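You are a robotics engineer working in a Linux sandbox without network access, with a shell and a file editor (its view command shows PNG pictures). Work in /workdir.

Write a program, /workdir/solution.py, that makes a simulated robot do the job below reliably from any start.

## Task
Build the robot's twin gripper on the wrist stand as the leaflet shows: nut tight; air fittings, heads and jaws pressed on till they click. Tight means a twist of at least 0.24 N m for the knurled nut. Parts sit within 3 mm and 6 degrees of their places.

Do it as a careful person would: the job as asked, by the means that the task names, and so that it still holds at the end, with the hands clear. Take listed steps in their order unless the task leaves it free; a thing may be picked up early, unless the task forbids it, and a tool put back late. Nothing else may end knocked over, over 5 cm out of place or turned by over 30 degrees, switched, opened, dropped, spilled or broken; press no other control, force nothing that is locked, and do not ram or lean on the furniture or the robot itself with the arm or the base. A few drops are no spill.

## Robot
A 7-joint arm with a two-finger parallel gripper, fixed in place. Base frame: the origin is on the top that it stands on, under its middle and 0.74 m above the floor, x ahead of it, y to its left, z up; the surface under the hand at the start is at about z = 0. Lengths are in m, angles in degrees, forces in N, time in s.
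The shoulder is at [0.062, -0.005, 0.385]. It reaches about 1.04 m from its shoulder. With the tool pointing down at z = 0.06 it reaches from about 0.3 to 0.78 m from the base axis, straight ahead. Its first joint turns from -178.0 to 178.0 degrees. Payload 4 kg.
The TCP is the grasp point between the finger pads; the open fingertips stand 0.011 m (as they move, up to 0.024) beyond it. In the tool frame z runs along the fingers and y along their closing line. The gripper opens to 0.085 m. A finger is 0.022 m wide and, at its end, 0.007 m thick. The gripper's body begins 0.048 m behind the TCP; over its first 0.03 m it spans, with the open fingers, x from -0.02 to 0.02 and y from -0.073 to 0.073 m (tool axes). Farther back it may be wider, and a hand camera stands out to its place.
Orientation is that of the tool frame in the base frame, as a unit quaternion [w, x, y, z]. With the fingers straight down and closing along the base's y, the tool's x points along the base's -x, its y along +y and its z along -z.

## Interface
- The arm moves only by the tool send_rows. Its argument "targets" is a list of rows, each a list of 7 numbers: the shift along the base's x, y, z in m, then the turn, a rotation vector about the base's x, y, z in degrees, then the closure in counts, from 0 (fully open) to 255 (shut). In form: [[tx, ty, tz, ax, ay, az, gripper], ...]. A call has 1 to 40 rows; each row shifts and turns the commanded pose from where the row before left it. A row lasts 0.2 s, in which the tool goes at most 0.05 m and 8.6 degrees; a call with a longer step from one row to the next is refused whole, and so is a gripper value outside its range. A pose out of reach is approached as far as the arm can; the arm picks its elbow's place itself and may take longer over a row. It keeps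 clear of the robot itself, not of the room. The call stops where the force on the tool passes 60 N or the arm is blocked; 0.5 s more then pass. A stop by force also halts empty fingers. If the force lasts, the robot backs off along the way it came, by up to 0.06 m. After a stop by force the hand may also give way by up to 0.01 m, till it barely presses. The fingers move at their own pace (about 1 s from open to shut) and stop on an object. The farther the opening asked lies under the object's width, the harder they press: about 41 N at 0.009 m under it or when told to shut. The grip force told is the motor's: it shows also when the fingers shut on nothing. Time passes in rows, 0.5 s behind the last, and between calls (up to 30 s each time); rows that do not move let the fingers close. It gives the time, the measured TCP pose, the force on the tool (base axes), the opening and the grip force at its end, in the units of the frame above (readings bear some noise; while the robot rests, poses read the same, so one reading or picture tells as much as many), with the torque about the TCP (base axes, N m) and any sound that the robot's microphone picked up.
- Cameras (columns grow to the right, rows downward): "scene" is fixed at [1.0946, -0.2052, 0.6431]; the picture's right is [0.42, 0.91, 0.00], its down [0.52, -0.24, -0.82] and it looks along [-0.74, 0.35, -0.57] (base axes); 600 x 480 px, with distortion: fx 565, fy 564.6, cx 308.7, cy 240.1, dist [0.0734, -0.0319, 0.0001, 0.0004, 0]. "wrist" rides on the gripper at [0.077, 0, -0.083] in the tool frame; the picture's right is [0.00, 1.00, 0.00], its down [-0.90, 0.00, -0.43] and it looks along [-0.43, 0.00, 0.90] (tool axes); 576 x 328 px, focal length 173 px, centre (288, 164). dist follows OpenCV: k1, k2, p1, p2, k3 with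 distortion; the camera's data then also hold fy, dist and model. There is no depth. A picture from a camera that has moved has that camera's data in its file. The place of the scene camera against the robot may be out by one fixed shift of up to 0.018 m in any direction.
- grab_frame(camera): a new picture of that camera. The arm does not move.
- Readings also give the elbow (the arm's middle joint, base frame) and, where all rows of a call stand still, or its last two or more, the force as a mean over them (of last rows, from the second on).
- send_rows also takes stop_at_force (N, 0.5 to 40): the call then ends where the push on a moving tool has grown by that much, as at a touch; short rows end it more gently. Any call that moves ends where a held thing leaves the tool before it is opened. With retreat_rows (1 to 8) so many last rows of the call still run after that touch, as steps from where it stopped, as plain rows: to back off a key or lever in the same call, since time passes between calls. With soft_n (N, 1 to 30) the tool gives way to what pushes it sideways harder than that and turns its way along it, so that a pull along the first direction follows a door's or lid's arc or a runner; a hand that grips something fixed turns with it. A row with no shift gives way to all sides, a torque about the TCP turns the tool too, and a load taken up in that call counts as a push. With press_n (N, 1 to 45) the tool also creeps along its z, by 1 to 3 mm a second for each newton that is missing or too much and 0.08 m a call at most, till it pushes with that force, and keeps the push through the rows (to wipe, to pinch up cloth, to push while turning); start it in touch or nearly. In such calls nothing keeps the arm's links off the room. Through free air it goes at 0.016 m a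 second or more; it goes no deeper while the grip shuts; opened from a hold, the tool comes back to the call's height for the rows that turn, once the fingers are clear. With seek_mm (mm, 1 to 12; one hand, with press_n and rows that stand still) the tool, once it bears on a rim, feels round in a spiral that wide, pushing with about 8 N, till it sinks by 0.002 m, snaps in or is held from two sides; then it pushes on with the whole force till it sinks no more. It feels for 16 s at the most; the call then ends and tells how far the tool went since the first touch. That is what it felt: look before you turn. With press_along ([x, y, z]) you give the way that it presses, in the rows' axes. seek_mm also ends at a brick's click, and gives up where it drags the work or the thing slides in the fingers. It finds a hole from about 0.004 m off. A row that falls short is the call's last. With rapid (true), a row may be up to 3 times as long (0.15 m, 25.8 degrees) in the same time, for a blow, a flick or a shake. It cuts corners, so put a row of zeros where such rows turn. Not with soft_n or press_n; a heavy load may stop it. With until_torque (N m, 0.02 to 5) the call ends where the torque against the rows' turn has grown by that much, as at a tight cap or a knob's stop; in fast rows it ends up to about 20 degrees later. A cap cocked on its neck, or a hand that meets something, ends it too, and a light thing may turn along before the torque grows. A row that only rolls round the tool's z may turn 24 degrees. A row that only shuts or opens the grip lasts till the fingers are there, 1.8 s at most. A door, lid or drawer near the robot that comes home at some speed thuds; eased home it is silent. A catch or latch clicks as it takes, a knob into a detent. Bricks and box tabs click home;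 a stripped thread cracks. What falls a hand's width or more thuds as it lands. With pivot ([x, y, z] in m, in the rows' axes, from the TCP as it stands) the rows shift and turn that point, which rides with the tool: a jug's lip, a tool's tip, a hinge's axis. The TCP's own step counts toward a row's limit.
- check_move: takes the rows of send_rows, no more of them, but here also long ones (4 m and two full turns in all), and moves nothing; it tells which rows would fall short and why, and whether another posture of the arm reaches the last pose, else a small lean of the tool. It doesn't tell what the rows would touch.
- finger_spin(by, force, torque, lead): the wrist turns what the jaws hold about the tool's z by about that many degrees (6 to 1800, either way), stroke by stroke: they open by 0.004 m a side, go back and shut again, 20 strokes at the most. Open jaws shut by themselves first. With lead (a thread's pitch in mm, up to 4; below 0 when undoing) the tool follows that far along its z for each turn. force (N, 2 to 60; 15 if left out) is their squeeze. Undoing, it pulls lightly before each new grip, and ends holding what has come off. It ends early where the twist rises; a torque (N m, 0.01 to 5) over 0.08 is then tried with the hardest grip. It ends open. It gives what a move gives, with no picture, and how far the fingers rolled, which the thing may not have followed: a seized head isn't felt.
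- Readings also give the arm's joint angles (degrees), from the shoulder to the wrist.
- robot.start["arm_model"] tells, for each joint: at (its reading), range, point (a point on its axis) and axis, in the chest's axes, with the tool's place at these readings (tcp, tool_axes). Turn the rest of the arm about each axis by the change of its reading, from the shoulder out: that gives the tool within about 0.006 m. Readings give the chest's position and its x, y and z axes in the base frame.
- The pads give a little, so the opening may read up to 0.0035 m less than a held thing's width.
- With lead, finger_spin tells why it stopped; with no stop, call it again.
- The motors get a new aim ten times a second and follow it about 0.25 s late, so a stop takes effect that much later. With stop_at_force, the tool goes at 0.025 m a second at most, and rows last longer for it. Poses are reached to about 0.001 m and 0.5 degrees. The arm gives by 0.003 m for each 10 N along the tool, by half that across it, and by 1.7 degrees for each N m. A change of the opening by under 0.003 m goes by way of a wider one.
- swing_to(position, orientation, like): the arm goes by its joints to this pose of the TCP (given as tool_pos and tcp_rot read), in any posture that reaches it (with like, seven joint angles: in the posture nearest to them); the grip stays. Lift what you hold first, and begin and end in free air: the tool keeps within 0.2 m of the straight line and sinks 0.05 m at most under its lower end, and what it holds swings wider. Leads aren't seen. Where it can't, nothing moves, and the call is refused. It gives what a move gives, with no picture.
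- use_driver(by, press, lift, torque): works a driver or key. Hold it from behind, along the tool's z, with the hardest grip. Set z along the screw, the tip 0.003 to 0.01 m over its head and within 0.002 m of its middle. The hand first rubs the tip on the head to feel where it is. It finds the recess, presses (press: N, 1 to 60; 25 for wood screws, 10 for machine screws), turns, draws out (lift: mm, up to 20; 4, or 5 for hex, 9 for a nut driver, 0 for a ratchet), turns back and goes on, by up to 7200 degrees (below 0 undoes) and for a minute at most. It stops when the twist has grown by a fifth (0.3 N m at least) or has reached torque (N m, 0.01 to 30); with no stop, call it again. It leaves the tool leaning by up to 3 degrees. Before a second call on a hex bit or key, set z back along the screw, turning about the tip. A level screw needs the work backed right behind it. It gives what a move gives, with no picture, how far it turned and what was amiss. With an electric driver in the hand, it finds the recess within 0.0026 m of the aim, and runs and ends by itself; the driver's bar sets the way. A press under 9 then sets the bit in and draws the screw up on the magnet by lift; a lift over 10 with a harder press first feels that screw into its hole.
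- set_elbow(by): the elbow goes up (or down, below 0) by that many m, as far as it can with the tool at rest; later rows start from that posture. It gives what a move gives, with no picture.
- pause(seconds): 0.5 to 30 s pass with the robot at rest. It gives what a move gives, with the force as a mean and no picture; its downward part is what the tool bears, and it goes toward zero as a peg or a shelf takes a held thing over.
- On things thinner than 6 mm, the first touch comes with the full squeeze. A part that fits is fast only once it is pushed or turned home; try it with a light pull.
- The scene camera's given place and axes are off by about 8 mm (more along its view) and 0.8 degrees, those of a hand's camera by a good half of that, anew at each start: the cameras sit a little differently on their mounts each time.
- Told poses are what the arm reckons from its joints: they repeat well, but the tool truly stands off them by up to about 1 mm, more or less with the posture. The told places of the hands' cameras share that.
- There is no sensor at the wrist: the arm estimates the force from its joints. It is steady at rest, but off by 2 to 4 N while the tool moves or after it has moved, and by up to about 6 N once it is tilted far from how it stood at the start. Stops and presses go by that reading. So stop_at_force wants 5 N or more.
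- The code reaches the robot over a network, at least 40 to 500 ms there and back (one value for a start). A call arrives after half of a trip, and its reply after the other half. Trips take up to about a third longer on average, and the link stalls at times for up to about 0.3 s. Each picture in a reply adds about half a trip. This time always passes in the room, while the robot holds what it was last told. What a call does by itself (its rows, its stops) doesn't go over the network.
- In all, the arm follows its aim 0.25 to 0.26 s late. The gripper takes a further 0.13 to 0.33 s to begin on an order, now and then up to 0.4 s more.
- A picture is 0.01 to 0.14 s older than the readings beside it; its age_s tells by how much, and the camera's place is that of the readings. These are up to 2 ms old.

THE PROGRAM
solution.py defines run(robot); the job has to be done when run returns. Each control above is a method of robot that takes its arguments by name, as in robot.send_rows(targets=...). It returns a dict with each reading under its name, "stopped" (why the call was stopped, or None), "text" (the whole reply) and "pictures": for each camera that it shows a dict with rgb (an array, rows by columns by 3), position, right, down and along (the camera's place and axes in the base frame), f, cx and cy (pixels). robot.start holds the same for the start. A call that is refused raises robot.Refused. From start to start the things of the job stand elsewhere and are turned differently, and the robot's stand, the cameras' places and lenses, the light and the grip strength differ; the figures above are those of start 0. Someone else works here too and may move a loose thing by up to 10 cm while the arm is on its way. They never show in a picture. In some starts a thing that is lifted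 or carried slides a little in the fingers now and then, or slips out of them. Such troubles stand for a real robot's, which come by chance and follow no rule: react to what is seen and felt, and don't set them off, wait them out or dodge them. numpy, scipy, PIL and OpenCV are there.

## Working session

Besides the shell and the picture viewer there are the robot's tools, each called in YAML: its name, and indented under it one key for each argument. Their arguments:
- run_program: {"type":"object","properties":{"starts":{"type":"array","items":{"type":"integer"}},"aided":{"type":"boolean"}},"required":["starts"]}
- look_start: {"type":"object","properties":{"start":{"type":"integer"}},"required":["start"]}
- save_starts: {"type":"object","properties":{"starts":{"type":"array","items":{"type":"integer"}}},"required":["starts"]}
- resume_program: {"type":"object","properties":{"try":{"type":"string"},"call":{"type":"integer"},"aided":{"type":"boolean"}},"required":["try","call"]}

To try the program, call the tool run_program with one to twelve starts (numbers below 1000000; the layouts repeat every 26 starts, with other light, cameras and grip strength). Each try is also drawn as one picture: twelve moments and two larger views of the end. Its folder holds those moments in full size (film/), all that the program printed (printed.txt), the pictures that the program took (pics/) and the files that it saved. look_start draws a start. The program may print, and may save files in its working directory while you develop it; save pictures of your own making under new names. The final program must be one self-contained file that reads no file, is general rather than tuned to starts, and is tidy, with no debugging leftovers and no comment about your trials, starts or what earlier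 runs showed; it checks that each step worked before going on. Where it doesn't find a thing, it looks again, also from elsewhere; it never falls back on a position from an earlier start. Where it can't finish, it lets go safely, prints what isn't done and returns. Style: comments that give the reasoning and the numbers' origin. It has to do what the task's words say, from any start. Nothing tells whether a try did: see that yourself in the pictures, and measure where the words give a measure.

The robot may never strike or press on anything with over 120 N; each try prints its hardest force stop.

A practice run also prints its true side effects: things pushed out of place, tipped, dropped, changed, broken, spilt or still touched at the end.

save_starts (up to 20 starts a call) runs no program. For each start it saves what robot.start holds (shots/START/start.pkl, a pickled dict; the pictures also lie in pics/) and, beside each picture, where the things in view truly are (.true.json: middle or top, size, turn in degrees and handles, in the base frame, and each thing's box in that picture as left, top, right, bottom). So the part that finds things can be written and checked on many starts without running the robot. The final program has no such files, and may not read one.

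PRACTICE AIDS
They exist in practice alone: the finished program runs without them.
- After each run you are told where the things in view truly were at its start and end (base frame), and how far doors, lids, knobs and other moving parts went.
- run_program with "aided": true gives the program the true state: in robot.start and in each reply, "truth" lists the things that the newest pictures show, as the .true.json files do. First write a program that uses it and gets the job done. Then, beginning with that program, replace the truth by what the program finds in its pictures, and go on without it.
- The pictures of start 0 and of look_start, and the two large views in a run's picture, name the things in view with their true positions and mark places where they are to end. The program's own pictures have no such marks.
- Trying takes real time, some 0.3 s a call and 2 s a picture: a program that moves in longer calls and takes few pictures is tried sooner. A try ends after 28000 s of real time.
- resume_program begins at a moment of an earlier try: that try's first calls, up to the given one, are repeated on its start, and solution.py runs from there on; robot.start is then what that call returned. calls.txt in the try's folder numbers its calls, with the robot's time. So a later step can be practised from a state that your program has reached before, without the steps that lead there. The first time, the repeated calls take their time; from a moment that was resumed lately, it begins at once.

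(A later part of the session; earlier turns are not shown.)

```bash
cd /workdir && cat src/60_room.py src/65_holds.py src/70_scout.py
```

```text
# ------------------------------------------------------------------- paths

MARGIN = 0.02           # kept from all things on the way; the arm cuts corners by up to half that
SPIN_LIMIT = 155        # the last joint ends at about 175


@dataclass
class Body:
    """What moves with the tool: the hand at some opening, and perhaps a part in it."""
    opening: float
    load: Shape = None
    load_pose: np.ndarray = None        # in the tool frame

    @property
    def floor(self):
        """How low it travels. An empty hand clears any loose part, known or not (55 mm)."""
        return 0.075 if self.load is None else 0.03

    @cached_property
    def cloud(self):
        points = hand(self.opening).cloud
        if self.load is None:
            return points
        return np.vstack([points, moved(self.load_pose, self.load.cloud[::7])])


class Room:
    """The free space as it is known now: points on all things, and a map of their heights."""
    CELL, CELLS = 0.005, 520

    def __init__(self, world, *but):
        self.wall = world.wall
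        self.points = np.float32(np.vstack([moved(thing.pose, thing.kind.shape.cloud)
                                            for thing in world.known(*but)]))
        heights = np.zeros((self.CELLS, self.CELLS), np.float32)
        np.maximum.at(heights, self.cells(self.points), self.points[:, 2] + MARGIN)
        size = 2 * round(MARGIN / self.CELL) + 1
        self.heights = cv2.dilate(heights, cv2.getStructuringElement(cv2.MORPH_ELLIPSE,
                                                                     (size, size)))
        # Only the leaflet and the post stand high enough to meet the arm's links.
        apart = norm(self.points[:, :2] - SHOULDER[:2], axis=1) > 0.07
        self.tall = self.points[apart & (self.points[:, 2] > 0.15)][::9]

    def cells(self, points):
        index = np.clip(np.rint(points[..., :2] / self.CELL) + self.CELLS // 2, 0, self.CELLS - 1)
        return tuple(np.moveaxis(index.astype(int), -1, 0))

    def from_wall(self, points):
        return -(points @ self.wall[:3] + self.wall[3])

    def lift(self, pose, body):
        """How much higher the tool has to be to pass over everything here."""
        points = moved(pose, body.cloud)
        return (np.maximum(self.heights[self.cells(points)], body.floor) - points[:, 2]).max()

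    def gap(self, pose, solid):
        """The least distance from a solid at this pose to any thing, up to MARGIN."""
        points = moved(np.float32(inverse(pose)), self.points)
        low, high = solid.corners.min(0) - MARGIN, solid.corners.max(0) + MARGIN
        for axis in (1, 0, 2):
            points = points[(points[:, axis] > low[axis]) & (points[:, axis] < high[axis])]
        return min(solid.gaps(points).min(initial=MARGIN),
                   self.from_wall(moved(pose, solid.corners)).min())

    def reaches(self, pose):
        """Whether the arm gets there with its links (46 mm in radius) clear of the room."""
        links = elbow_and_wrist(pose)
        if links is None:
            return False
        elbow, wrist = links
        # The elbow may be out by 0.1 m before it is raised again.
        if self.from_wall(elbow) < 0.15 or self.from_wall(wrist) < 0.08:
            return False
        for a, b in ((SHOULDER, elbow), (elbow, wrist)):
            along = np.clip((self.tall - a) @ (b - a) / norm(b - a) ** 2, 0, 1)
            if norm(self.tall - a - along[:, None] * (b - a), axis=1).min() < 0.07:
                return False
        return True

    def way_out(self, pose, body, least=0.002, directions=None):
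        """Poses on a straight way from here into the open, and the hand's narrowest gap on it.

        The way is None where the hand would come nearer than `least` to anything, or the
        part in it nearer than it is at first.
        """
        back = -pose[:3, 2]
        if directions is None:
            directions = [back] if back[2] > 0.99 else [back, UP, back * [1, 1, 0.3]]
        loaded = body.load is not None
        leeway = min(self.gap(pose @ body.load_pose, body.load) - MM, least) if loaded else 0
        for direction in directions:
            way, narrowest = [], MARGIN
            for distance in np.arange(0, 0.35, 0.012):
                way.append(nudged(pose, direction / norm(direction) * distance))
                if not self.reaches(way[-1]):
                    break
                narrowest = min(narrowest, self.gap(way[-1], hand(body.opening)))
                if narrowest < least or (
                        loaded and self.gap(way[-1] @ body.load_pose, body.load) < leeway):
                    break
                if self.lift(way[-1], body) <= 0:
                    return way, narrowest
        return None, 0

    def route(self, start, goal, body):
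        """Poses between two stances in the open that arch over all things; None if none do."""
        # How far the hand's outermost points go for a change of 1 in each term of a stance.
        length = np.abs(goal - start) @ [0.012, 1, 1, 0.005, 0.005, 0.002]
        shares = np.linspace(0, 1, int(length / MARGIN) + 8)
        best = None
        for bow in (0, -0.08, 0.08, -0.16, 0.16):
            stances = start + shares[:, None] * (goal - start)
            stances[:, 1] += bow * np.sin(np.pi * shares)
            lifts = np.array([max(self.lift(pose_of(stance), body), 0) for stance in stances])
            # Once up it stays up till the last thing is passed, and it climbs a step early.
            lifts = np.maximum.reduce([lifts, np.r_[lifts[1:], 0], np.r_[0, lifts[:-1]]])
            needed = stances[:, 2] + lifts
            stances[:, 2] = np.minimum(np.maximum.accumulate(needed),
                                       np.maximum.accumulate(needed[::-1])[::-1])
            poses = [pose_of(stance) for stance in stances]
            cost = lifts.max() + abs(bow) / 2
            if (best is None or cost < best[0]) and all(
                    self.reaches(pose) and self.from_wall(moved(pose, body.cloud)).min() > 0.01
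                    for pose in poses[1:-1]):
                best = cost, poses + [pose_of(goal)]
                if cost < 0.12:
                    break

    def free_spots(self, table, stand):
        """Points of the table in easy reach with room to put a part down, the best first."""
        points = table_grid(table, 0.02)
        reach = norm(points[:, :2] - SHOULDER[:2], axis=1)
        points = points[(reach > 0.34) & (reach < 0.66) & (inside(table, points) > 0.05)]
        room = cv2.distanceTransform(np.uint8(self.heights == 0), cv2.DIST_L2, 5) * self.CELL
        # The finished gripper will stand over the table this far from the stand's middle.
        beyond = np.abs(moved(inverse(stand), points)[:, :2]) - (0.15, 0.07)
        room = np.minimum.reduce([room[self.cells(points)], inside(table, points),
                                  norm(np.maximum(beyond, 0), axis=1)])
        merit = (np.minimum(room, 0.09) - norm(points - stand[:3, 3], axis=1) / 25
                 - np.maximum(norm(points[:, :2] - SHOULDER[:2], axis=1) - 0.58, 0) / 3)
        spots = []
        for point in points[np.argsort(-merit)]:
            if len(spots) < 4 and all(norm(point - spot) > 0.06 for spot in spots):
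                spots.append(point)
        return spots


# ------------------------------------------------------------------ grasps

RELEASE = 0.006         # how much wider than a part the fingers open to let it go
STEEPEST = 62           # lean of the tool; beyond it the palm or the camera meets the table


@dataclass
class Hold:
    """A way to have a part in the hand."""
    grip: Grip
    frame: np.ndarray       # the grip's frame in the part's: it closes along y
    tool: np.ndarray        # the tool's pose in the grip's frame
    cost: float

    def body(self, kind, opening=None):
        return Body(opening or self.grip.width * MM, kind.shape, inverse(self.frame @ self.tool))


def lean_of(pose):
    return angle_of(-pose[2, 2])


@lru_cache(maxsize=None)
def place_pads(grip, tilt, floors):
    """The tool's pose in the grip's frame, and how many mm of the axis the pads then cover.

    The tool leans by `tilt` about the closing line. Each floor (a, b, c) keeps the
    fingertips to a x + b z > c, in mm.
    """
    axes = turn("y", tilt) @ POINTING_DOWN
    across, along = axes[::2, 0], axes[::2, 2]
    tips = np.stack(np.meshgrid(np.arange(-30.0, 31), np.arange(-20.0, 60, 0.5)), -1)
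    tips = tips.reshape(-1, 2)
    spare = np.min([tips @ floor[:2] - 11 * abs(across @ floor[:2]) - floor[2]
                    for floor in floors], axis=0)
    tips, spare = tips[spare >= 0], spare[spare >= 0]
    if not len(tips):
        return None, 0
    heights = np.arange(grip.low + 0.5, grip.high)
    offsets = tips[:, None] - heights[:, None] * [0, 1]
    sideways, depth = offsets @ across, offsets @ along
    # A pad is 22 mm wide. Its rim counts less, as the aim may be 2 mm out, and so does its
    # root, where a load makes the fingers curl.
    cover = (np.clip((11 - np.abs(sideways)) / 4, 0, 1) * np.clip(depth / 3, 0, 1)
             * np.clip((28 - depth) / 8, 0, 1)).sum(1)
    best = np.argmax(cover - np.abs(sideways.mean(1)) / 20 + np.minimum(spare, 4) / 3)
    return (shift(tips[best, 0] * MM, 0, tips[best, 1] * MM) @ axes
            @ shift(z=-fingertip(grip.width * MM))), cover[best]


def resting(kind, frame, pitch):
    """The pose of a grip's frame, pitched about its y, when the part rests on the table."""
    pose = turn("y", pitch)
    return shift(z=-moved(pose @ inverse(frame), kind.shape.corners)[:, 2].min()) @ pose


def holds_for(part, pitch, seat):
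    """The holds by which a part can be taken where it is and set down, the easiest first.

    It is to be set down with the grip's frame pitched by `pitch`, on its seat or the table.
    """
    kind, result = part.kind, []
    for twin, grip in itertools.product(kind.twins(reversed_too=True), kind.grips):
        frame = twin @ shift(grip.offset * MM) @ turn("z", grip.across - 90)
        here, there = part.pose @ frame, resting(kind, frame, pitch)
        if abs(here[2, 1]) > 0.2:       # one finger would have to go under it
            continue
        floors = [(0, 1, max(kind.sunk * seat + 2, grip.free_below))] * (pitch == 0)
        for pose in (here, there):
            low = 1.5 - pose[2, 3] / MM + abs(pose[2, 1]) * (grip.width / 2 + 15)
            floors.append((round(pose[2, 0], 2), round(pose[2, 2], 2), round(low, 1)))
        for tilt in range(-180, 180, 5):
            axes = turn("y", tilt) @ POINTING_DOWN
            leans = np.array([lean_of(here @ axes), lean_of(there @ axes)])
            if leans.max() > STEEPEST or (seat and leans[1] > 40):
                continue
            tool, cover = place_pads(grip, tilt, tuple(floors))
            if cover > 3:
                cost = grip.cost + 8 / cover + ((leans / (40, 20 if seat else 40)) ** 2).sum()
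                result.append(Hold(grip, frame, tool, cost))
    return sorted(result, key=lambda hold: hold.cost)


def pose_cost(room, pose, body, wanted_gap, directions=None):
    """How awkward a tool pose is, and the way out of it; infinite where it can't be had."""
    spin = abs(stance_of(pose)[5])
    if spin > SPIN_LIMIT or moved(pose, hand(body.opening).corners)[:, 2].min() < MM:
        return np.inf, None
    way, gap = room.way_out(pose, body, wanted_gap / 3, directions)
    if way is None:
        return np.inf, None
    span = norm(elbow_and_wrist(pose)[1] - SHOULDER)
    strain = max(span - 0.70, 0.29 - span, 0) / 0.02
    return 4 * max(1 - gap / wanted_gap, 0) + (spin / SPIN_LIMIT) ** 4 + strain, way


def best_release(room, kind, hold, goals, spin):
    """The cost and the pose of the best of these poses for a held part, coming from a spin."""
    body = hold.body(kind, hold.grip.width * MM + RELEASE)
    tools = [goal @ hold.frame @ hold.tool for goal, _ in goals]
    costs = [extra + abs(stance_of(tool)[5] - spin) / 200 for tool, (_, extra) in zip(tools, goals)]
    best = np.inf, None
    for index in np.argsort(costs):
        if costs[index] >= best[0]:
            break
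        cost = costs[index] + pose_cost(room, tools[index], body, 0.003, [UP])[0]
        if cost < best[0]:
            best = cost, goals[index][0]
    return best


def table_goals(room, world, kind, frame, pitch):
    """Poses, each with a cost, for a part put down on a free spot with its grip so pitched."""
    rest = resting(kind, frame, pitch) @ inverse(frame)
    rest[:2, 3] -= moved(rest, kind.shape.middle)[:2]
    goals = [(shift(*spot) @ turn("z", yaw) @ rest, rank / 2)
             for rank, spot in enumerate(room.free_spots(world.table, world.stand.pose))
             for yaw in range(0, 360, 20)]
    return [goal for goal in goals if room.gap(goal[0], kind.shape) > 0.012]


def seat_goals(world, part):
    return [(world.stand.pose @ part.seat @ twin, 0) for twin in part.kind.twins()]


@dataclass
class Plan:
    cost: float                     # infinite if there is no way
    hold: Hold = None
    opening: float = None           # on the way in
    way_in: np.ndarray = None       # from the part back to where the hand comes from
    pitch: float = None             # how the grip's frame is to be pitched at the end
    to_seat: bool = None


def plan_grasp(world, part, spin, aside=False):
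    """The best way to take a part: straight to its seat, or else first to a better place.

    With `aside` it is only to be put on a free spot.
    """
    kind, best = part.kind, Plan(np.inf)
    with_it, without = Room(world), Room(world, part)
    # A detour by the table costs 6. From upside down it takes two, the first onto its side.
    upside_down = part.pose[2, 2] < -0.5 and not kind.reversible
    ends = ((0, 0), (6, 0), (12, 90), (12, -90))[int(aside):4 if upside_down else 2]
    for detour, pitch in ends:
        releases = {}
        for hold in holds_for(part, pitch, seat=not detour):
            pose = part.pose @ hold.frame @ hold.tool
            cost = detour + hold.cost + abs(stance_of(pose)[5] - spin) / 400 + sum(
                4 for tried in part.tries if norm(step_between(tried, pose)[1]) < 20)
            # All twins of a hold end alike, so the release is worked out once for them.
            key = hold.grip, hold.tool.round(4).tobytes()
            if cost + releases.get(key, 0) >= best.cost:
                continue
            # The fingers come in 8 mm from the part on either side, or 4 mm in a tight spot.
            options = []
            for spare, wanted_gap, extra in ((0.016, 0.006, 0), (0.008, 0.005, 1)):
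                opening = min(hold.grip.width * MM + spare, FULL_OPENING)
                awkward, way = pose_cost(with_it, pose, Body(opening), wanted_gap)
                options.append((cost + awkward + extra, opening, way))
                if awkward < 2:
                    break
            cost, opening, way = min(options, key=lambda option: option[0])
            if cost >= best.cost:
                continue
            if key not in releases:
                goals = (table_goals(without, world, kind, hold.frame, pitch) if detour
                         else seat_goals(world, part))
                releases[key] = best_release(without, kind, hold, goals, 0)[0]
            if cost + releases[key] < best.cost and without.way_out(pose, hold.body(kind))[0]:
                back = (way[-1] - way[0])[:3, 3]
                best = Plan(cost + releases[key], hold, opening, back / norm(back), pitch,
                            not detour)
    return best


def hemmed_in(world, spin):
    """The loose parts that the growing assembly would put out of the hand's reach."""
    future, result = copy.copy(world), []
    future.things = [copy.copy(thing) for thing in world.things]
    for part, twin in zip(world.parts, future.things[-len(world.parts):]):
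        if (part.pose is not None and not part.seated and part.base is not STAND
                and norm(part.middle - world.stand.middle) < 0.32):
            # It is worth a detour of its own only if that saves a worse one.
            later = plan_grasp(future, twin, spin).cost
            if later > 8 and later > plan_grasp(world, part, spin, aside=True).cost + 2:
                result.append(part)
        twin.pose = world.stand.pose @ part.seat
    return result


# ------------------------------------------------------ moving and looking

class Scout:
    """Takes the hand about the table without touching anything, and finds things."""

    def __init__(self, robot):
        self.robot = robot
        self.arm, self.world = Arm(robot), World()
        self.held, self.in_hand = None, None        # a part, and its pose in the tool frame

    def body(self):
        if self.held:
            return Body(self.arm.opening, self.held.kind.shape, self.in_hand)
        return Body(self.arm.opening)

    def room(self):
        return Room(self.world, self.held)

    def view(self):
        picture = self.robot.grab_frame(camera="wrist")["pictures"]["wrist"]
        if self.held:
            self.held.pose = self.arm.pose @ self.in_hand
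        return View(picture, self.world.camera, self.arm.pose, self.arm.opening)

    def look(self):
        view = self.view()
        self.world.add_view(view)
        return view

    def check_hold(self):
        """Notices when the part has left the fingers, which then shut on nothing."""
        if self.held and self.arm.opening < 0.006:
            part, self.held = self.held, None
            part.pose = self.arm.pose @ self.in_hand
            self.world.forget(part)
            raise Trouble(f"the {part.kind.name} slipped out of the fingers")

    def glide(self, poses):
        """Goes along poses in free air: at 0.2 m/s, or 0.12 m/s with a part in the hand."""
        stride, swing = (0.024, 6) if self.held else (0.04, 8)
        # After each 50 degrees or so that the tool has turned, the elbow is raised again.
        stances = np.array([stance_of(pose)[3:] for pose in [self.arm.aim] + poses])
        turned = np.cumsum(np.abs(wrapped(np.diff(stances, axis=0))) @ [2, 0, 1])
        legs = np.minimum(turned / (turned[-1] + 1e-6), 0.999) * np.ceil(turned[-1] / 60) // 1
        for leg in np.unique(legs):
            stopped = self.arm.move([pose for pose, its in zip(poses, legs) if its == leg],
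                                    stride, swing)
            self.check_hold()
            if stopped:
                raise Trouble(f"the arm was stopped on its way: {stopped}")
            self.arm.trust_readings()
            self.arm.raise_elbow()
            self.check_hold()

    def way_out(self, room, body):
        here = self.arm.aim
        # The hand may be touching something now; then it only has to get no deeper.
        least = min(room.gap(here, hand(body.opening)) - MM, 0.002)
        return (room.way_out(here, body, least, [UP, -here[:3, 2], -here[:3, 2] * [1, 1, 0.3]])[0]
                or [here, nudged(here, UP * max(room.lift(here, body), 0))])

    def travel(self, goal, direction=None):
        """Takes the tool to a pose: out into the open, over all things, and in again.

        If a direction is given, the hand comes in from there.
        """
        room, body = self.room(), self.body()
        way_out = self.way_out(room, body)
        way_in = room.way_out(goal, body, MM, None if direction is None else [direction])[0]
        route = way_in and room.route(self.arm.stance(way_out[-1]), stance_of(way_in[-1]), body)
        if not route:
            raise Trouble("there is no free way to where the hand has to go")
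        self.glide(way_out + route + way_in[::-1])

    def survey(self):
        """Finds the leaflet and the stand, calibrates the camera, and finds all the rest."""
        world = self.world
        self.arm.raise_elbow()
        for heading in self.safe_headings():
            spins = np.array([135, 45, -45, -135]) * np.sign(self.arm.stance(self.arm.aim)[5] + 0.1)
            for spin in spins:
                start = self.arm.stance(self.arm.aim)
                # At this height the fingertips clear the leaflet, the tallest thing, by 50 mm.
                goal = np.array([heading, 0.42, 0.33, 0, 0, spin])
                self.glide([pose_of(start + (goal - start) * share)
                            for share in np.linspace(0, 1, 30)])
                self.look()
            world.find_leaflet()
            world.recognise([world.stand])
            if world.leaflet.pose is not None and world.stand.pose is not None:
                break
        else:
            raise Trouble("the leaflet or the wrist stand is nowhere to be seen")
        self.calibrate(spins[::-1])
        world.place_wall()
        world.recognise(world.missing())
        self.search(world.missing())

    def safe_headings(self):
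        """Headings that keep the hand deep inside the table, and so far from the wall."""
        pictures = self.robot.start["pictures"]
        scene = pictures["scene"]
        pose = shift(*scene["position"])
        pose[:3, :3] = np.transpose([scene["right"], scene["down"], scene["along"]])
        bare = colour_bins(cv2.GaussianBlur(scene["rgb"].astype(np.float32), (0, 0), 1))[2]
        self.world.add_view(View(pictures["wrist"], self.world.camera, self.arm.pose,
                                 self.arm.opening))
        # The scene camera's place is a few cm out, which is good enough for this alone.
        table = ConvexHull(np.vstack([self.world.table_corners, table_points(
            bare, scene["f"], np.array([scene["cx"], scene["cy"]]), pose)])).equations
        best = max(range(-120, 121, 3),
                   key=lambda heading: inside(table, pose_of([heading, 0.42, 0, 0, 0, 0])[:3, 3]))
        return best, best - 15, best + 15

    def calibrate(self, spins):
        """Looks at the stand from four sides, close up, to learn where the camera truly is."""
        world = self.world
        world.calibrate(world.views, (8, 6, 4, 3, 2))
        close = []
        room, body = self.room(), self.body()
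        stance = stance_of(shift(*world.stand.pose[:2, 3], 0.145) @ POINTING_DOWN)
        for spin, side in zip(spins, (1, -1, -1, 1)):
            # Seen now to the left and now to the right, it also shows how the camera is rolled.
            # With the TCP 30 mm past it, it is halfway up the picture.
            poses = [pose_of(np.append(stance[:5], spin)) @ shift(-0.03, side * aside)
                     for aside in (0.13, -0.13, 0.08, -0.08, 0.04, -0.04, 0)]
            self.travel(next((pose for pose in poses if room.lift(pose, body) <= 0
                              and pose_cost(room, pose, body, 0.015)[0] < 2), poses[-1]))
            close.append(self.look())
        world.calibrate(world.views, (6, 4, 3, 2))
        world.orient_stand(close)
        share = world.calibrate(world.views, (3, 2, 1.5, 1.5))
        DEBUG("calibrated", share)
        if share < 0.6:
            raise Trouble("the wrist stand doesn't look as it should")

    def search(self, things, fallen=False, looks=12):
        """Looks from place after place until these things are found, or the looks are spent."""
        world = self.world
        for count in range(looks):
            things = [thing for thing in things if thing.pose is None]
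            if not things:
                return
            self.travel(self.next_viewpoint(things))
            self.look()
            world.recognise(world.missing(), fallen or count >= 3)

    def next_viewpoint(self, things):
        """The tool pose that shows the most of what is still worth a look, for the least way."""
        world, room, here = self.world, self.room(), self.arm.stance(self.arm.aim)
        points, interest = world.unexplored(things)
        sample = world.views[-1] if world.views else self.look()

        def merit(stance, hidden):
            gain = interest @ world.clarity(sample.imagined_at(pose_of(stance)), points, hidden)
            return gain / (1 + np.abs(stance - here) @ [1 / 100, 1, 0, 0, 1 / 100, 1 / 300])

        # Near the robot the tool leans inward to look under the plate, and far off outward.
        stances = [np.array([heading, distance, height, 0, lean, spin])
                   for heading in range(-135, 136, 15) for spin in range(-135, 136, 45)
                   for distance, height, lean in ((0.36, 0.12, 25), (0.3, 0.16, 0), (0.42, 0.16, 0),
                                                  (0.54, 0.16, 0), (0.66, 0.16, 0), (0.66, 0.16, -35))
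                   if inside(world.table, pose_of([heading, distance, 0, 0, lean, 0])[:3, 3]) > 0]
        stances.sort(key=lambda stance: -merit(stance, hidden=False))
        body = self.body()
        free = (stance for stance in stances
                if room.reaches(pose_of(stance)) and room.lift(pose_of(stance), body) <= 0
                and room.gap(pose_of(stance), hand(body.opening)) > 0.015)
        for stance in sorted(itertools.islice(free, 30), key=lambda one: -merit(one, hidden=True)):
            if room.route(here, stance, body):
                return pose_of(stance)
        raise Trouble("there is no free place to look from")
```

```bash
cd /workdir && cat src/80_fitter.py src/90_run.py src/t_full.py dev.py t3.py t5.py t7.py
```

```text
# ------------------------------------------------------------------- the job

LOOK_OFF = 0.06         # the last look at a part is taken from this far before the grasp
HOVER = 0.012           # and that at its seat from this far above the first touch


class Fitter(Scout):
    """Picks the parts up and fits them."""

    def spin(self):
        return self.arm.stance(self.arm.aim)[5]

    def take(self, part, aside=False):
        """Finds a part, grasps it, and returns the plan that the grasp was made by."""
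        arm, world = self.arm, self.world
        for _ in range(5):
            if part.pose is None:
                self.back_off()
                arm.set_opening(FULL_OPENING)
                self.search([part], fallen=True)
            if part.pose is None:
                raise Trouble(f"the {part.kind.name} is nowhere to be seen")
            plan, planned_at = plan_grasp(world, part, self.spin(), aside), part.pose
            if plan.hold is None:
                raise Trouble(f"there is no way to grasp the {part.kind.name} where it is")
            relative = plan.hold.frame @ plan.hold.tool
            arm.set_opening(plan.opening)
            self.travel(nudged(part.pose @ relative, plan.way_in * LOOK_OFF), plan.way_in)
            world.confirm(part, self.look())
            DEBUG("confirm", part, planned_at, plan)
            if part.pose is not None:
                offset, rotation = step_between(planned_at @ relative, part.pose @ relative)
                if norm(offset) < 0.005 and norm(rotation) < 6:
                    self.close_on(part, plan)
                    return plan
        raise Trouble(f"the {part.kind.name} doesn't stay where it is seen")

    def close_on(self, part, plan):
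        arm, hold = self.arm, plan.hold
        grasp = part.pose @ hold.frame @ hold.tool
        arm.move([nudged(grasp, plan.way_in * LOOK_OFF * 0.8)], 0.01)
        stopped = arm.move([grasp], 0.005, stop_at_force=10)
        if not stopped:
            arm.set_opening(0)
        DEBUG("closed", part, stopped)
        # The pads give, so the opening reads up to 3.5 mm less than the width.
        if stopped or not -4 < arm.opening / MM - hold.grip.width < 2.5:
            part.tries.append(grasp)
            self.let_go(plan.opening)
            self.world.forget(part)
            raise Trouble(f"the grasp on the {part.kind.name} failed")
        # The pads centre the part and square it; in their own plane it stays as it stood.
        seen = inverse(arm.pose) @ part.pose @ hold.frame
        frame = inverse(hold.tool)
        frame = turn("y", bearing(frame[::2, 2]) - bearing(seen[::2, 2])) @ frame
        frame[:3, 3] = seen[:3, 3] * [1, 0, 1]
        self.held, self.in_hand = part, frame @ inverse(hold.frame)
        self.world.views = []

    def back_off(self):
        """Takes the hand straight out into the open."""
        self.glide(self.way_out(self.room(), self.body()))

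    def let_go(self, opening):
        if self.held:
            self.held.pose, self.held = self.arm.pose @ self.in_hand, None
        self.arm.set_opening(opening)
        self.back_off()

    def refit_held(self, view):
        """Sees whether the part has slid or turned between the pads."""
        part, before = self.held, self.in_hand
        down = -self.arm.pose[2, :3] * [1, 0, 1]
        down /= norm(down)
        pads = shift(z=fingertip(view.opening) - 0.01)

        def in_hand(x):
            slide = down * x[0] + np.cross(down, [0, 1, 0]) * x[1]
            return shift(*slide) @ pads @ turn("y", x[2]) @ inverse(pads) @ before

        back = inverse(self.world.camera.mount)
        sighting = Sighting(view, part.kind.shape, lambda x: back @ in_hand(x), [])
        unknowns, share = fit_edges([sighting], (0.004, 0.001, 2), (8, 5, 3, 2, 1.5))
        DEBUG("held", part, unknowns, share)
        self.in_hand = in_hand(unknowns)
        part.pose = self.arm.pose @ self.in_hand

    def seat_seen(self, part, view):
        """The part's seat, measured in this view on what it goes onto.

        Taken from the posture in which the part goes in, this cancels the arm's own errors.
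        """
        world = self.world
        base = next(thing for thing in world.things if thing.kind is part.base)
        seat = world.stand.pose @ part.seat

        def motion(x):
            return seat @ shift(*x[:3]) @ turn("z", x[3]) @ inverse(seat)

        sightings = world.sightings(base, [view], lambda x: motion(x) @ base.pose)
        unknowns, share = fit_edges(sightings, (0.0015, 0.0015, 0.0007, 0.7), (4, 2.5, 1.5))
        DEBUG("seat", part, unknowns, share)
        return motion(unknowns) @ seat

    def hold_now(self, plan):
        frame = plan.hold.frame
        return Hold(plan.hold.grip, frame, inverse(self.in_hand @ frame), 0)

    def set_down(self, part, plan):
        """Puts the held part on a free spot, to be taken better from there."""
        room, hold = self.room(), self.hold_now(plan)
        goals = table_goals(room, self.world, part.kind, hold.frame, plan.pitch)
        goal = best_release(room, part.kind, hold, goals, self.spin())[1]
        if goal is None:
            raise Trouble(f"there is no place to put the {part.kind.name} down")
        self.travel(nudged(goal @ inverse(self.in_hand), UP * 0.02), UP)
        self.refit_held(self.view())
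        tool = goal @ inverse(self.in_hand)
        self.arm.move([nudged(tool, UP * 0.008)], 0.006)
        self.arm.move([nudged(tool, UP * -0.002)], 0.002, stop_at_force=6)
        self.check_hold()
        self.let_go(hold.grip.width * MM + RELEASE)
        part.pose = goal

    def line_up(self, part, plan):
        """Brings the held part just above its seat. Returns the tool's pose with it seated."""
        goal = best_release(self.room(), part.kind, self.hold_now(plan),
                            seat_goals(self.world, part), self.spin())[1]
        if goal is None:
            raise Trouble(f"the {part.kind.name} can't be fitted as it is held")
        twin = inverse(self.world.stand.pose @ part.seat) @ goal
        above = UP * (part.kind.lead_in * MM + HOVER)
        self.travel(nudged(goal @ inverse(self.in_hand), above), UP)
        for _ in range(3):
            view = self.view()
            self.refit_held(view)
            tool = self.seat_seen(part, view) @ twin @ inverse(self.in_hand)
            offset, rotation = step_between(self.arm.pose, nudged(tool, above))
            if norm(offset) < 0.003 and norm(rotation) < 1.5:
                break
            self.arm.move([nudged(tool, above)], 0.006, 3)
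            self.check_hold()
        return tool

    def push_home(self, part, tool):
        """Lowers the held part into its seat by feel. Returns whether it got there."""
        arm, kind = self.arm, part.kind
        arm.sounds = ""

        def is_home():
            self.check_hold()
            DEBUG("push", part, tool)
            if kind.clicks:
                return arm.sounds.rfind("snap") > arm.sounds.rfind("pop")
            return (arm.pose - tool)[2, 3] < 0.0025

        arm.move([nudged(tool, UP * (kind.lead_in + 4) * MM)], 0.004)
        for force in (8, 12, 16):
            arm.move([nudged(tool, UP * -0.003)], 0.002, stop_at_force=force)
            if is_home():
                return True
            # A chamfer pushes the hand toward the hole.
            tool = nudged(tool, (arm.pose - arm.aim)[:3, 3] * [1.5, 1.5, 0])
            arm.move([nudged(tool, UP * ((arm.pose - tool)[2, 3] + 0.002))], 0.002)
        arm.follow([arm.aim] * 10, press_n=12, seek_mm=4, press_along=[0, 0, -1])
        arm.aim = arm.pose
        DEBUG("text", arm.text)
        return is_home()

    def insert(self, part, plan):
        for _ in range(3):
            tool = self.line_up(part, plan)
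            if self.push_home(part, tool):
                self.let_go(plan.hold.grip.width * MM + RELEASE)
                part.pose, part.seated = self.world.stand.pose @ part.seat, True
                return
            self.arm.move([nudged(self.arm.aim, UP * (part.kind.lead_in * MM + HOVER))], 0.004)
            self.check_hold()
        raise Trouble(f"the {part.kind.name} won't go into its seat")

    def height_over_seat(self, part):
        """Measures in a new picture how far a fitted part stands above its seat."""
        view, pose = self.view(), part.pose
        fits = [fit_edges(self.world.sightings(part, [view],
                                               lambda x: nudged(pose, x + UP * raised)),
                          (0.0007, 0.0007, 0.002), (3, 2, 1.5)) + (raised,)
                for raised in np.arange(0, part.kind.lead_in + 5, 4) * MM]
        unknowns, share, raised = max(fits, key=lambda fit: fit[1])
        DEBUG("height", part, unknowns + UP * raised, share)
        return unknowns[2] + raised

    def tighten(self, nut):
        """Runs the nut down its thread with the fingers, till it is tight."""
        arm = self.arm
        grip = NUT.grips[0]
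        # The fingertips start level with the knurl's lower edge, and follow it down.
        hold = Hold(grip, np.eye(4), shift(z=grip.low * MM + fingertip(grip.width * MM))
                    @ POINTING_DOWN, 0)
        arm.set_opening(grip.width * MM + 0.016)
        goal = best_release(self.room(), NUT, hold, seat_goals(self.world, nut), 0)[1]
        self.travel(nudged(goal @ hold.tool, UP * 0.04), UP)
        twin = inverse(self.world.stand.pose @ nut.seat) @ goal
        tool = self.seat_seen(nut, self.view()) @ twin @ hold.tool
        arm.move([nudged(tool, UP * 0.02), tool], 0.005, stop_at_force=10)
        for _ in range(6):
            arm.note(self.robot.finger_spin(by=1800, force=15, torque=NUT_TORQUE, lead=NUT_PITCH))
            arm.aim = arm.pose
            DEBUG("text", arm.text)
            if "torque asked" in arm.text:
                break
        else:
            raise Trouble("the nut doesn't get tight")
        nut.pose = nudged(nut.pose, UP * -NUT_TRAVEL)
        self.let_go(grip.width * MM + 0.016)

    def fit(self, part, aside=False):
        """Does one step of the leaflet, starting it again after a mishap."""
        for _ in range(8):
            try:
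                plan = self.take(part, aside)
                if not plan.to_seat:
                    self.set_down(part, plan)
                    if aside:
                        return
                    continue
                self.insert(part, plan)
                if part.kind is NUT:
                    self.tighten(part)
                self.height_over_seat(part)
                return
            except Trouble as trouble:
                print(f"Trying again: {trouble}.")
                if self.held:
                    self.set_down(part, plan)
        raise Trouble(f"the {part.kind.name} couldn't be fitted")

    def build(self):
        self.survey()
        self.assemble()

    def assemble(self):
        for part in self.world.parts:
            if part.seated:
                continue
            DEBUG("step", part)
            if part.kind is BAR:
                for other in hemmed_in(self.world, self.spin()):
                    self.fit(other, aside=True)
            self.fit(part)


def run(robot):
    Fitter(robot).build()


import pickle, time, os, traceback, json
def run(robot):
    cfg=json.load(open('/workdir/cfg.json'))
    LOG=[]; st=dict(calls=0,t=0,truth=None); out=open('log.txt','w',buffering=1)
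    np.set_printoptions(precision=1,suppress=True,linewidth=200)
    def say(*a): print(f"[{st['calls']} {st['t']:.0f}s]",*a,file=out)
    class R:
        start=robot.start; Refused=robot.Refused
        def __getattr__(s,name):
            def f(**k):
                r=getattr(robot,name)(**k); st['calls']+=1; st['t']=r.get('t',st['t'])
                if name=='grab_frame': st['truth']=r.get('truth')
                if r.get('stopped') or r.get('heard'): say('  *',name,{a:b for a,b in k.items() if a!='targets'},r.get('stopped'),r.get('heard'))
                return r
            return f
    def terr(part,pose=None):
        pose=part.pose if pose is None else pose
        ts=[t for t in st['truth'] or [] if t['name']==part.kind.name]
        if not ts or pose is None: return None
        m=moved(pose,part.kind.shape.middle); t=min(ts,key=lambda t:norm(t['centre']-m)); p=part.kind.period
        return (m-t['centre'])*1000, (0 if p==15 else round(float((bearing(pose[:,0])-t['yaw']+p/2)%p-p/2),1))
    def save(name):
        W=s.world
        pickle.dump(dict(mount=W.camera.mount,poses=[t.pose for t in W.things],seated=[t.seated for t in W.things],table=W.table_corners,wall=W.wall,closure=s.arm.closure,aim=s.arm.aim,calls=st['calls']),open(name,'wb'))
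    global DEBUG
    def DEBUG(tag,*a):
        if not isinstance(tag,str): return
        arm=s.arm
        if tag=='step':
            save(f"ck_{st['calls']}.pkl"); say('STEP',a[0].kind.name,'cpu',round(time.process_time()))
            if a[0].kind.name==cfg.get('until'): raise KeyboardInterrupt
        elif tag=='confirm':
            part,was,plan=a; G=was@plan.hold.frame@plan.hold.tool
            say('confirm v%d'%(len(LOG)-1),part.kind.name,was[:3,3]*1000,'moved',None if part.pose is None else (part.pose-was)[:3,3]*1000,'err',terr(part),f'cost {plan.cost:.1f} lean {lean_of(G):.0f} spin {stance_of(G)[5]:.0f} seat {plan.to_seat} w{plan.hold.grip.width} off{plan.hold.grip.offset}')
        elif tag=='closed': say('closed',round(arm.opening*1000,1),a[1],'F',arm.force)
        elif tag=='held': say('held v%d'%(len(LOG)-1),a[1]*[1000,1000,1],round(a[2],2),'err before',terr(a[0]))
        elif tag=='seat': say('seat v%d'%(len(LOG)-1),a[1]*[1000,1000,1000,1],round(a[2],2),'held err',terr(a[0]))
        elif tag=='push': say('push',(arm.pose-a[1])[:3,3]*1000,'aim',(arm.aim-a[1])[:3,3]*1000,'F',arm.force,arm.sounds,round(arm.opening*1000,1))
        elif tag=='height': say('height v%d'%(len(LOG)-1),a[1]*1000,round(a[2],2),'err',terr(a[0]))
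        elif tag=='text': say('text',a[0][:700].replace('\n',' | '))
        else: say(tag,*a)
    class F(Fitter):
        def view(self):
            v=Fitter.view(self)
            LOG.append(dict(pic=last['pic'],pose=self.arm.pose,width=self.arm.opening,q=self.arm.joints,truth=st['truth'],call=st['calls'],poses=[t.pose for t in self.world.things],in_hand=self.in_hand if self.held else None,held=self.world.things.index(self.held) if self.held else None,mount=self.world.camera.mount))
            return v
    last={}
    class R2(R):
        def grab_frame(s_,**k):
            r=R.__getattr__(s_,'grab_frame')(**k); last['pic']=r['pictures'][k['camera']]; return r
    import builtins
    global print
    print=lambda *a,**k: builtins.print(*a,**k) if 'file' in k else (say('PRINT',*a),builtins.print(*a))
    s=F(R2())
    try:
        if cfg.get('resume'):
            c=pickle.load(open(cfg['resume'],'rb')); W=s.world
            W.camera.mount=c['mount']; W.wall=c['wall']; W.widen_table(c['table']); s.arm.closure=c['closure']; s.arm.aim=c['aim']; st['calls']=c['calls']
            for t,p,q in zip(W.things,c['poses'],c['seated']): t.pose=p; t.seated=q
            s.assemble()
        else: s.build()
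        say('DONE')
    except KeyboardInterrupt: say('UNTIL')
    except Exception as e: say('FAIL',traceback.format_exc()); builtins.print('FAIL',repr(e))
    finally:
        pickle.dump(LOG,open('log.pkl','wb')); save('world.pkl')
        builtins.print('calls',st['calls'],'t',round(st['t']),'cpu',round(time.process_time()),'seated',sum(p.seated for p in s.world.parts))
from tools import *
import core
from core import *
import glob,time
KINDS={k.name:k for k in vars(core).values() if isinstance(k,Kind)}
def tpose(t): return shift(t['centre'][0],t['centre'][1],t['foot_top_z'][0])@turn('z',t['yaw'])
def truths(L):
    out=[]
    for l in L:
        for t in l['truth'] or []:
            if not any(o['name']==t['name'] and norm(np.array(o['centre'])-t['centre'])<0.004 for o in out): out.append(t)
    return out
def error(kind,pose,T):
    ts=[t for t in T if t['name']==kind.name]
    if not ts: return None
    m=moved(pose,kind.shape.middle); t=min(ts,key=lambda t:norm(t['centre']-m))
    p=kind.period; return ((m-t['centre'])[:2]*1000).round(1).tolist(), (0 if p==15 else round(float((bearing(pose[:,0])-t['yaw']+p/2)%p-p/2),1))
def overlay(view,items,scale=2,gamma=.6):
    im=Image.fromarray(((view.image/255.).clip(0,1)**gamma*255).astype('u1'));im=im.resize((im.width*scale,im.height*scale),Image.BICUBIC);D=ImageDraw.Draw(im)
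    for i,(sh,T) in enumerate(items):
        s=Sighting(view,sh,lambda x:inverse(view.pose)@T,[o for j,o in enumerate(items) if j!=i])
        k=s.edge_points(None)
        for u in (view.pixels(moved(s.place(0),sh.edges[k]))+.5)*scale: D.point([u[0],u[1]],fill=(255,0,0))
    return im
def load(d):
    d=glob.glob(f'runs/{d}')[-1] if '_' in str(d) else sorted(glob.glob(f'runs/*_start{d}'))[-1]
    L=pickle.load(open(d+'/log.pkl','rb')); w=pickle.load(open(d+'/world.pkl','rb'))
    W=World(); W.camera.mount=w['mount']; W.wall=w['wall']; W.widen_table(w['table'])
    for t,p in zip(W.things,w['poses']): t.pose=p
    V=[View(l['pic'],W.camera,l['pose'],l['width']) for l in L]
    return W,V,L
def around(view,items,p,half=60,scale=3):
    u=view.pixels(moved(inverse(view.pose),np.array(p)))
    im=overlay(view,items,scale); return im.crop([int(scale*x) for x in (u[0]-half,u[1]-half,u[0]+half,u[1]+half)])
def state(d,i):
    """world as it was at view i of a full run"""
    d=glob.glob(f'runs/{d}')[-1] if '_' in str(d) else sorted(glob.glob(f'runs/*_start{d}'))[-1]
    L=pickle.load(open(d+'/log.pkl','rb')); w=pickle.load(open(d+'/world.pkl','rb'))
    W=World(); W.camera.mount=w['mount']; W.wall=w['wall']; W.widen_table(w['table'])
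    for t,p in zip(W.things,L[i]['poses']): t.pose=p
    for p in W.parts: p.seated=p.pose is not None and norm((p.pose-W.stand.pose@p.seat)[:3,3])<.012
    return W,L
def vw(W,l): return View(l['pic'],W.camera,l['pose'],l['width'])
def show(W,l,scale=2): return overlay(vw(W,l),[(t.kind.shape,t.pose) for t in W.known() if t.kind is not MOUNT],scale)
from dev import *
import sys
for n in sys.argv[1:]:
    t0=time.process_time()
    W0,V,L=load(n); L=L[:next((i for i,l in enumerate(L) if l['width']<.08),len(L))]
    T=truths(L); W=World(); V=[View(l['pic'],W.camera,l['pose'],l['width']) for l in L]
    zs=[round(v.tool[2,3],2) for v in V]; k=next(i for i,z in enumerate(zs) if z<.3)
    for v in V[:k]: W.add_view(v)
    W.find_leaflet(); W.recognise([W.stand])
    if W.leaflet.pose is None or W.stand.pose is None: print(n,'no leaflet/stand'); continue
    W.calibrate(W.views,(8,6,4,3,2))
    for v in V[k:k+4]: W.add_view(v)
    W.calibrate(W.views,(6,4,3,2)); W.orient_stand(V[k:k+4]); sh=W.calibrate(W.views,(3,2,1.5,1.5))
    W.place_wall()
    W.recognise(W.missing()); m0=len(W.missing())
    for v in V[k+4:]:
        b=W.missing(); W.add_view(v); [print('  forgot',t.kind.name,t.last_seen,V.index(v)) for t in W.missing() if t not in b]; W.recognise(W.missing())
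    E=[(t.kind.name,error(t.kind,t.pose,T)) for t in W.known()]; E=[e for e in E if e[1]]
    print(n,k,round(sh,2),'stand',(W.stand.pose[:2,3]*1000).round(1),round(bearing(W.stand.pose[:,0]),1),m0,[t.kind.name for t in W.missing()],'leaf',((W.leaflet.pose-W0.leaflet.pose)[:2,3]*1000).round(),'med',np.median([norm(e[1][0]) for e in E]).round(1),[e for e in E if norm(e[1][0])>6 or abs(e[1][1])>6],round(time.process_time()-t0),'s')
from dev import *
import sys
# offline grasp planning on the surveyed maps
for n in sys.argv[1:]:
    W,V,L=load(n); T=truths(L); out=[]; t0=time.time()
    for th in W.missing():
        for t in T:
            if t['name']==th.kind.name and th.pose is None and all(norm(k.middle-t['centre'])>.012 for k in W.known()): th.pose=tpose(t)
    H=hemmed_in(W,0); out.append(f'[{time.time()-t0:.0f}s] ASIDE '+str([(p.kind.name,p.pose[:2,3].round(2).tolist(),round(plan_grasp(W,p,0,True).cost)) for p in H])); t0=time.time()
    for p in H: p.pose=shift(*Room(W,p).free_spots(W.table,W.stand.pose)[0]) 
    for p in W.parts:
        if p.pose is not None:
            pl=plan_grasp(W,p,0)
            if pl.hold is None: out.append(f'!!{p.kind.name}{p.pose[:2,3].round(2)}')
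            elif pl.cost>5.5: G=p.pose@pl.hold.frame@pl.hold.tool; out.append(f"{p.kind.name}{p.pose[:2,3].round(2)} c{pl.cost:.1f} lean{lean_of(G):.0f} {'' if pl.to_seat else 'REGRASP'} off{pl.hold.grip.offset} w{pl.hold.grip.width}")
        p.pose=W.stand.pose@p.seat; p.seated=True
    print(n,round(time.time()-t0,1),'s;','; '.join(out))
from dev import *
import sys
# for each true part: verdict of judge at the true pose and from the guesses, with all others known
for n in sys.argv[1:]:
    W,V,L=load(n); L=L[:next((i for i,l in enumerate(L) if l['width']<.08),len(L))]; V=V[:len(L)][:8]; T=truths(L[:8]); W.views=V
    for p in W.parts: p.pose=None
    for t in T:
        p=next((p for p in W.parts if p.kind.name==t['name'] and p.pose is None),None)
        if p: p.pose=tpose(t)
    for p in W.parts:
        if p.pose is None or not any(k in p.kind.name for k in ('dowel','jaw')): continue
        true,p.pose=p.pose,None; E=[W.evidence(v) for v in V]; rec=[]
        core.DEBUG=lambda *a: rec.append(np.round(a[2:7],2).tolist())
        s0=W.best_of(p,[true],E)[0]; r0=rec[:]; rec.clear()
        seeds=table_grid(W.table,.003); seeds=strangers(E,seeds[norm(seeds-true[:3,3],axis=1)<.04])
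        s1,g=0,None
        if len(seeds): s1,g=W.best_of(p,list(itertools.islice(guesses(p.kind,p.kind.rests()[:1],seeds,E),1)),E)
        e=None if g is None else error(p.kind,g,T)
        if s0<=0 or s1<=0 or abs(e[1])>6: print(n,p.kind.name,'d%.2f'%min(norm(v.pose[:3,3]-true[:3,3]) for v in V),'true',round(s0),r0,'guess',len(seeds),round(s1),rec,e)
        p.pose=true
```

```bash
cd /workdir && ls runs | tail -8; grep -h -E "snap|pop" runs/016_start144/log.txt | head -40; grep -h "STEP" runs/016_start144/log.txt; grep -h -i -E "pop|snap" runs/018*/printed.txt | head -20
```

```text
015_start142
015_start143
016_start144
016_start145
016_start146
016_start147
017_start144
018_start144
[130 400s]   * send_rows {'stop_at_force': 12} None snap
[130 400s] push [-0.4  0.3 -1.5] aim [ 0.  0. -3.] F [-1.6 -2.3  4.1] snap 15.3
[159 439s]   * send_rows {'stop_at_force': 12} None snap
[159 439s] push [-0.  -0.7 -0.1] aim [ 0.  0. -3.] F [-2.3 -3.9  9.6] snap 17.1
[160 440s]   * send_rows {} None pop
[182 475s]   * send_rows {'press_n': 12, 'seek_mm': 4, 'press_along': [0, 0, -1]} stopped in row 10: it sank and bears again, or is held from two sides; the commanded pose is now the measured one snap
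[182 475s] text t: 475.2 | tool_pos: [0.4307, 0.3757, 0.1133] | tcp_rot: [-0.016, 0.924, -0.379, -0.04] | wrist_force: [-1.4, -1.7, -1.6] | mean force: [-2.85, -2.19, 4.73] | wrist_torque: [0.16, -0.1, -0.17] | width: 0.042 | finger_force: 27.4 | joint angles: [44.7, 49.5, 4.1, 89.2, -12.1, 42.3, -77.6] | elbow: [0.291, 0.221, 0.6581] | joints allow a turn about the tool's z of: [130.0, -310.0] | the tool went since the first touch: [-0.0007, -0.0004, -0.001] | chest position: [0.0, 0.0001, 0.3847] | chest axes: [[1.0, 0.0, 0.0], [0.0, 1.0, 0.0], [0.0, 0.0, 1.0]] | heard: snap | stopped in row 10: it sank and bears again, or is held from two sides; the commanded pose is now the measured one
[182 475s] push [-0.9 -0.2 -0.7] aim [-0.9 -0.2 -0.7] F [-1.4 -1.7 -1.6] snap 42.0
[204 508s]   * send_rows {'stop_at_force': 16} stopped in row 10: the force on the tool changed by as much as was asked; the commanded pose now lies on the row's line, as far along as the tool got snap
[204 508s] push [-0.5  0.   4.3] aim [0.  0.  4.2] F [1.3 0.3 0.3] snap 42.0
[223 538s]   * send_rows {'stop_at_force': 12} stopped in row 9: the force on the tool changed by as much as was asked; the commanded pose now lies on the row's line, as far along as the tool got snap
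[223 538s] push [-0.8 -0.2 -0.6] aim [ 0.   0.  -0.6] F [-2.3  0.2  0.7] snap 27.9
[237 559s]   * send_rows {'stop_at_force': 8} stopped in row 12: the force on the tool changed by as much as was asked; the commanded pose now lies on the row's line, as far along as the tool got snap
[237 559s] push [-0.4  0.2 -0. ] aim [ 0.  0. -0.] F [ 0.6  0.7 -1. ] snap 27.9
[253 585s]   * send_rows {'stop_at_force': 8} stopped in row 11: the force on the tool changed by as much as was asked; the commanded pose now lies on the row's line, as far along as the tool got snap
[253 585s] push [-0.1 -0.3  0.7] aim [0.  0.  0.8] F [-0.3 -0.9  2.1] snap 18.0
[267 607s]   * send_rows {'stop_at_force': 8} stopped in row 11: the force on the tool changed by as much as was asked; the commanded pose now lies on the row's line, as far along as the tool got snap, pop
[267 607s] push [ 0.1 -0.1 -1.2] aim [ 0.   0.  -1.2] F [-0.5 -0.3 -1.3] snap, pop 27.9
[269 609s] push [ 0.2  0.1 -0.6] aim [ 0.  0. -3.] F [-1.1 -0.9  5.1] snap, pop 27.9
[271 612s] push [-0.1  0.  -0.8] aim [ 0.  0. -3.] F [-0.6 -0.7  5.3] snap, pop 27.9
[273 631s] push [-1.8 -0.  -1.9] aim [-1.8 -0.  -1.9] F [-0.8 -2.   9.2] snap, pop 27.9
[304 708s]   * send_rows {'stop_at_force': 6} stopped in row 4: the force on the tool changed by as much as was asked; the commanded pose now lies on the row's line, as far along as the tool got pop
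[31 58s] STEP thick dowel cpu 15
[45 83s] STEP thin dowel cpu 17
[58 104s] STEP carrier bar cpu 19
[73 133s] STEP thick washer cpu 23
[90 159s] STEP knurled nut cpu 24
[115 375s] STEP air fitting cpu 25
[133 402s] STEP air fitting cpu 25
[162 442s] STEP blue gripper head cpu 26
[185 478s] STEP orange gripper head cpu 27
[207 511s] STEP black vee jaw cpu 28
[226 540s] STEP black vee jaw cpu 28
[240 561s] STEP white vee jaw cpu 29
[256 587s] STEP white vee jaw cpu 29
free aim 4.0 pose [ 0.6 -0.3  4.9] F [-1.9 -0.1  0.6] pop
down aim -1.5 pose [-0.2 -0.3 -0.1] F [-0.9  0.2  4.2] snap
up aim 1.0 pose [ 0.4 -0.5  2. ] F [-3.1  1.1  1.3] pop
down aim -1.5 pose [-0.2 -0.2 -0.1] F [-1.8 -0.5  5.1] snap
up aim 2.0 pose [ 0.4 -0.4  2.7] F [-2.7  1.1 -0.3] pop
press aim -2.0 pose [-0.2 -0.1  0. ] F [-2.5 -1.6  5. ] snap
pull aim 4.0 pose [ 0.8 -0.5  4.8] F [-0.5  0.3  0.3] pop
press aim -4.0 pose [ 0.9 -0.5 -0.3] F [-1.4 -2.1  7.7] snap
pull aim 4.0 pose [ 0.7 -0.6  4.4] F [-1.  -0.2  1.3] pop
press aim -3.0 pose [ 0.7 -0.5 -0.4] F [-0.8 -0.9  4.6] snap
pull aim 4.0 pose [ 0.6 -0.5  4. ] F [-0.2 -0.5  0.4] pop
press aim -2.0 pose [ 0.8 -0.4 -0.6] F [-0.8 -1.2  4.7] snap
open pop [ 0.5 -0.5 -1.6]
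shut snap [ 0.7 -0.3 -0.7]
pull aim 4.0 pose [ 0.8 -0.4  4.1] F [-0.1  0.2  1.1] pop
press aim -4.0 pose [ 0.8 -0.3 -0.8] F [-0.6 -0.3  7. ] snap
pull aim 4.0 pose [0.7 0.  4.7] F [-0.2 -0.  -0.3] pop
```

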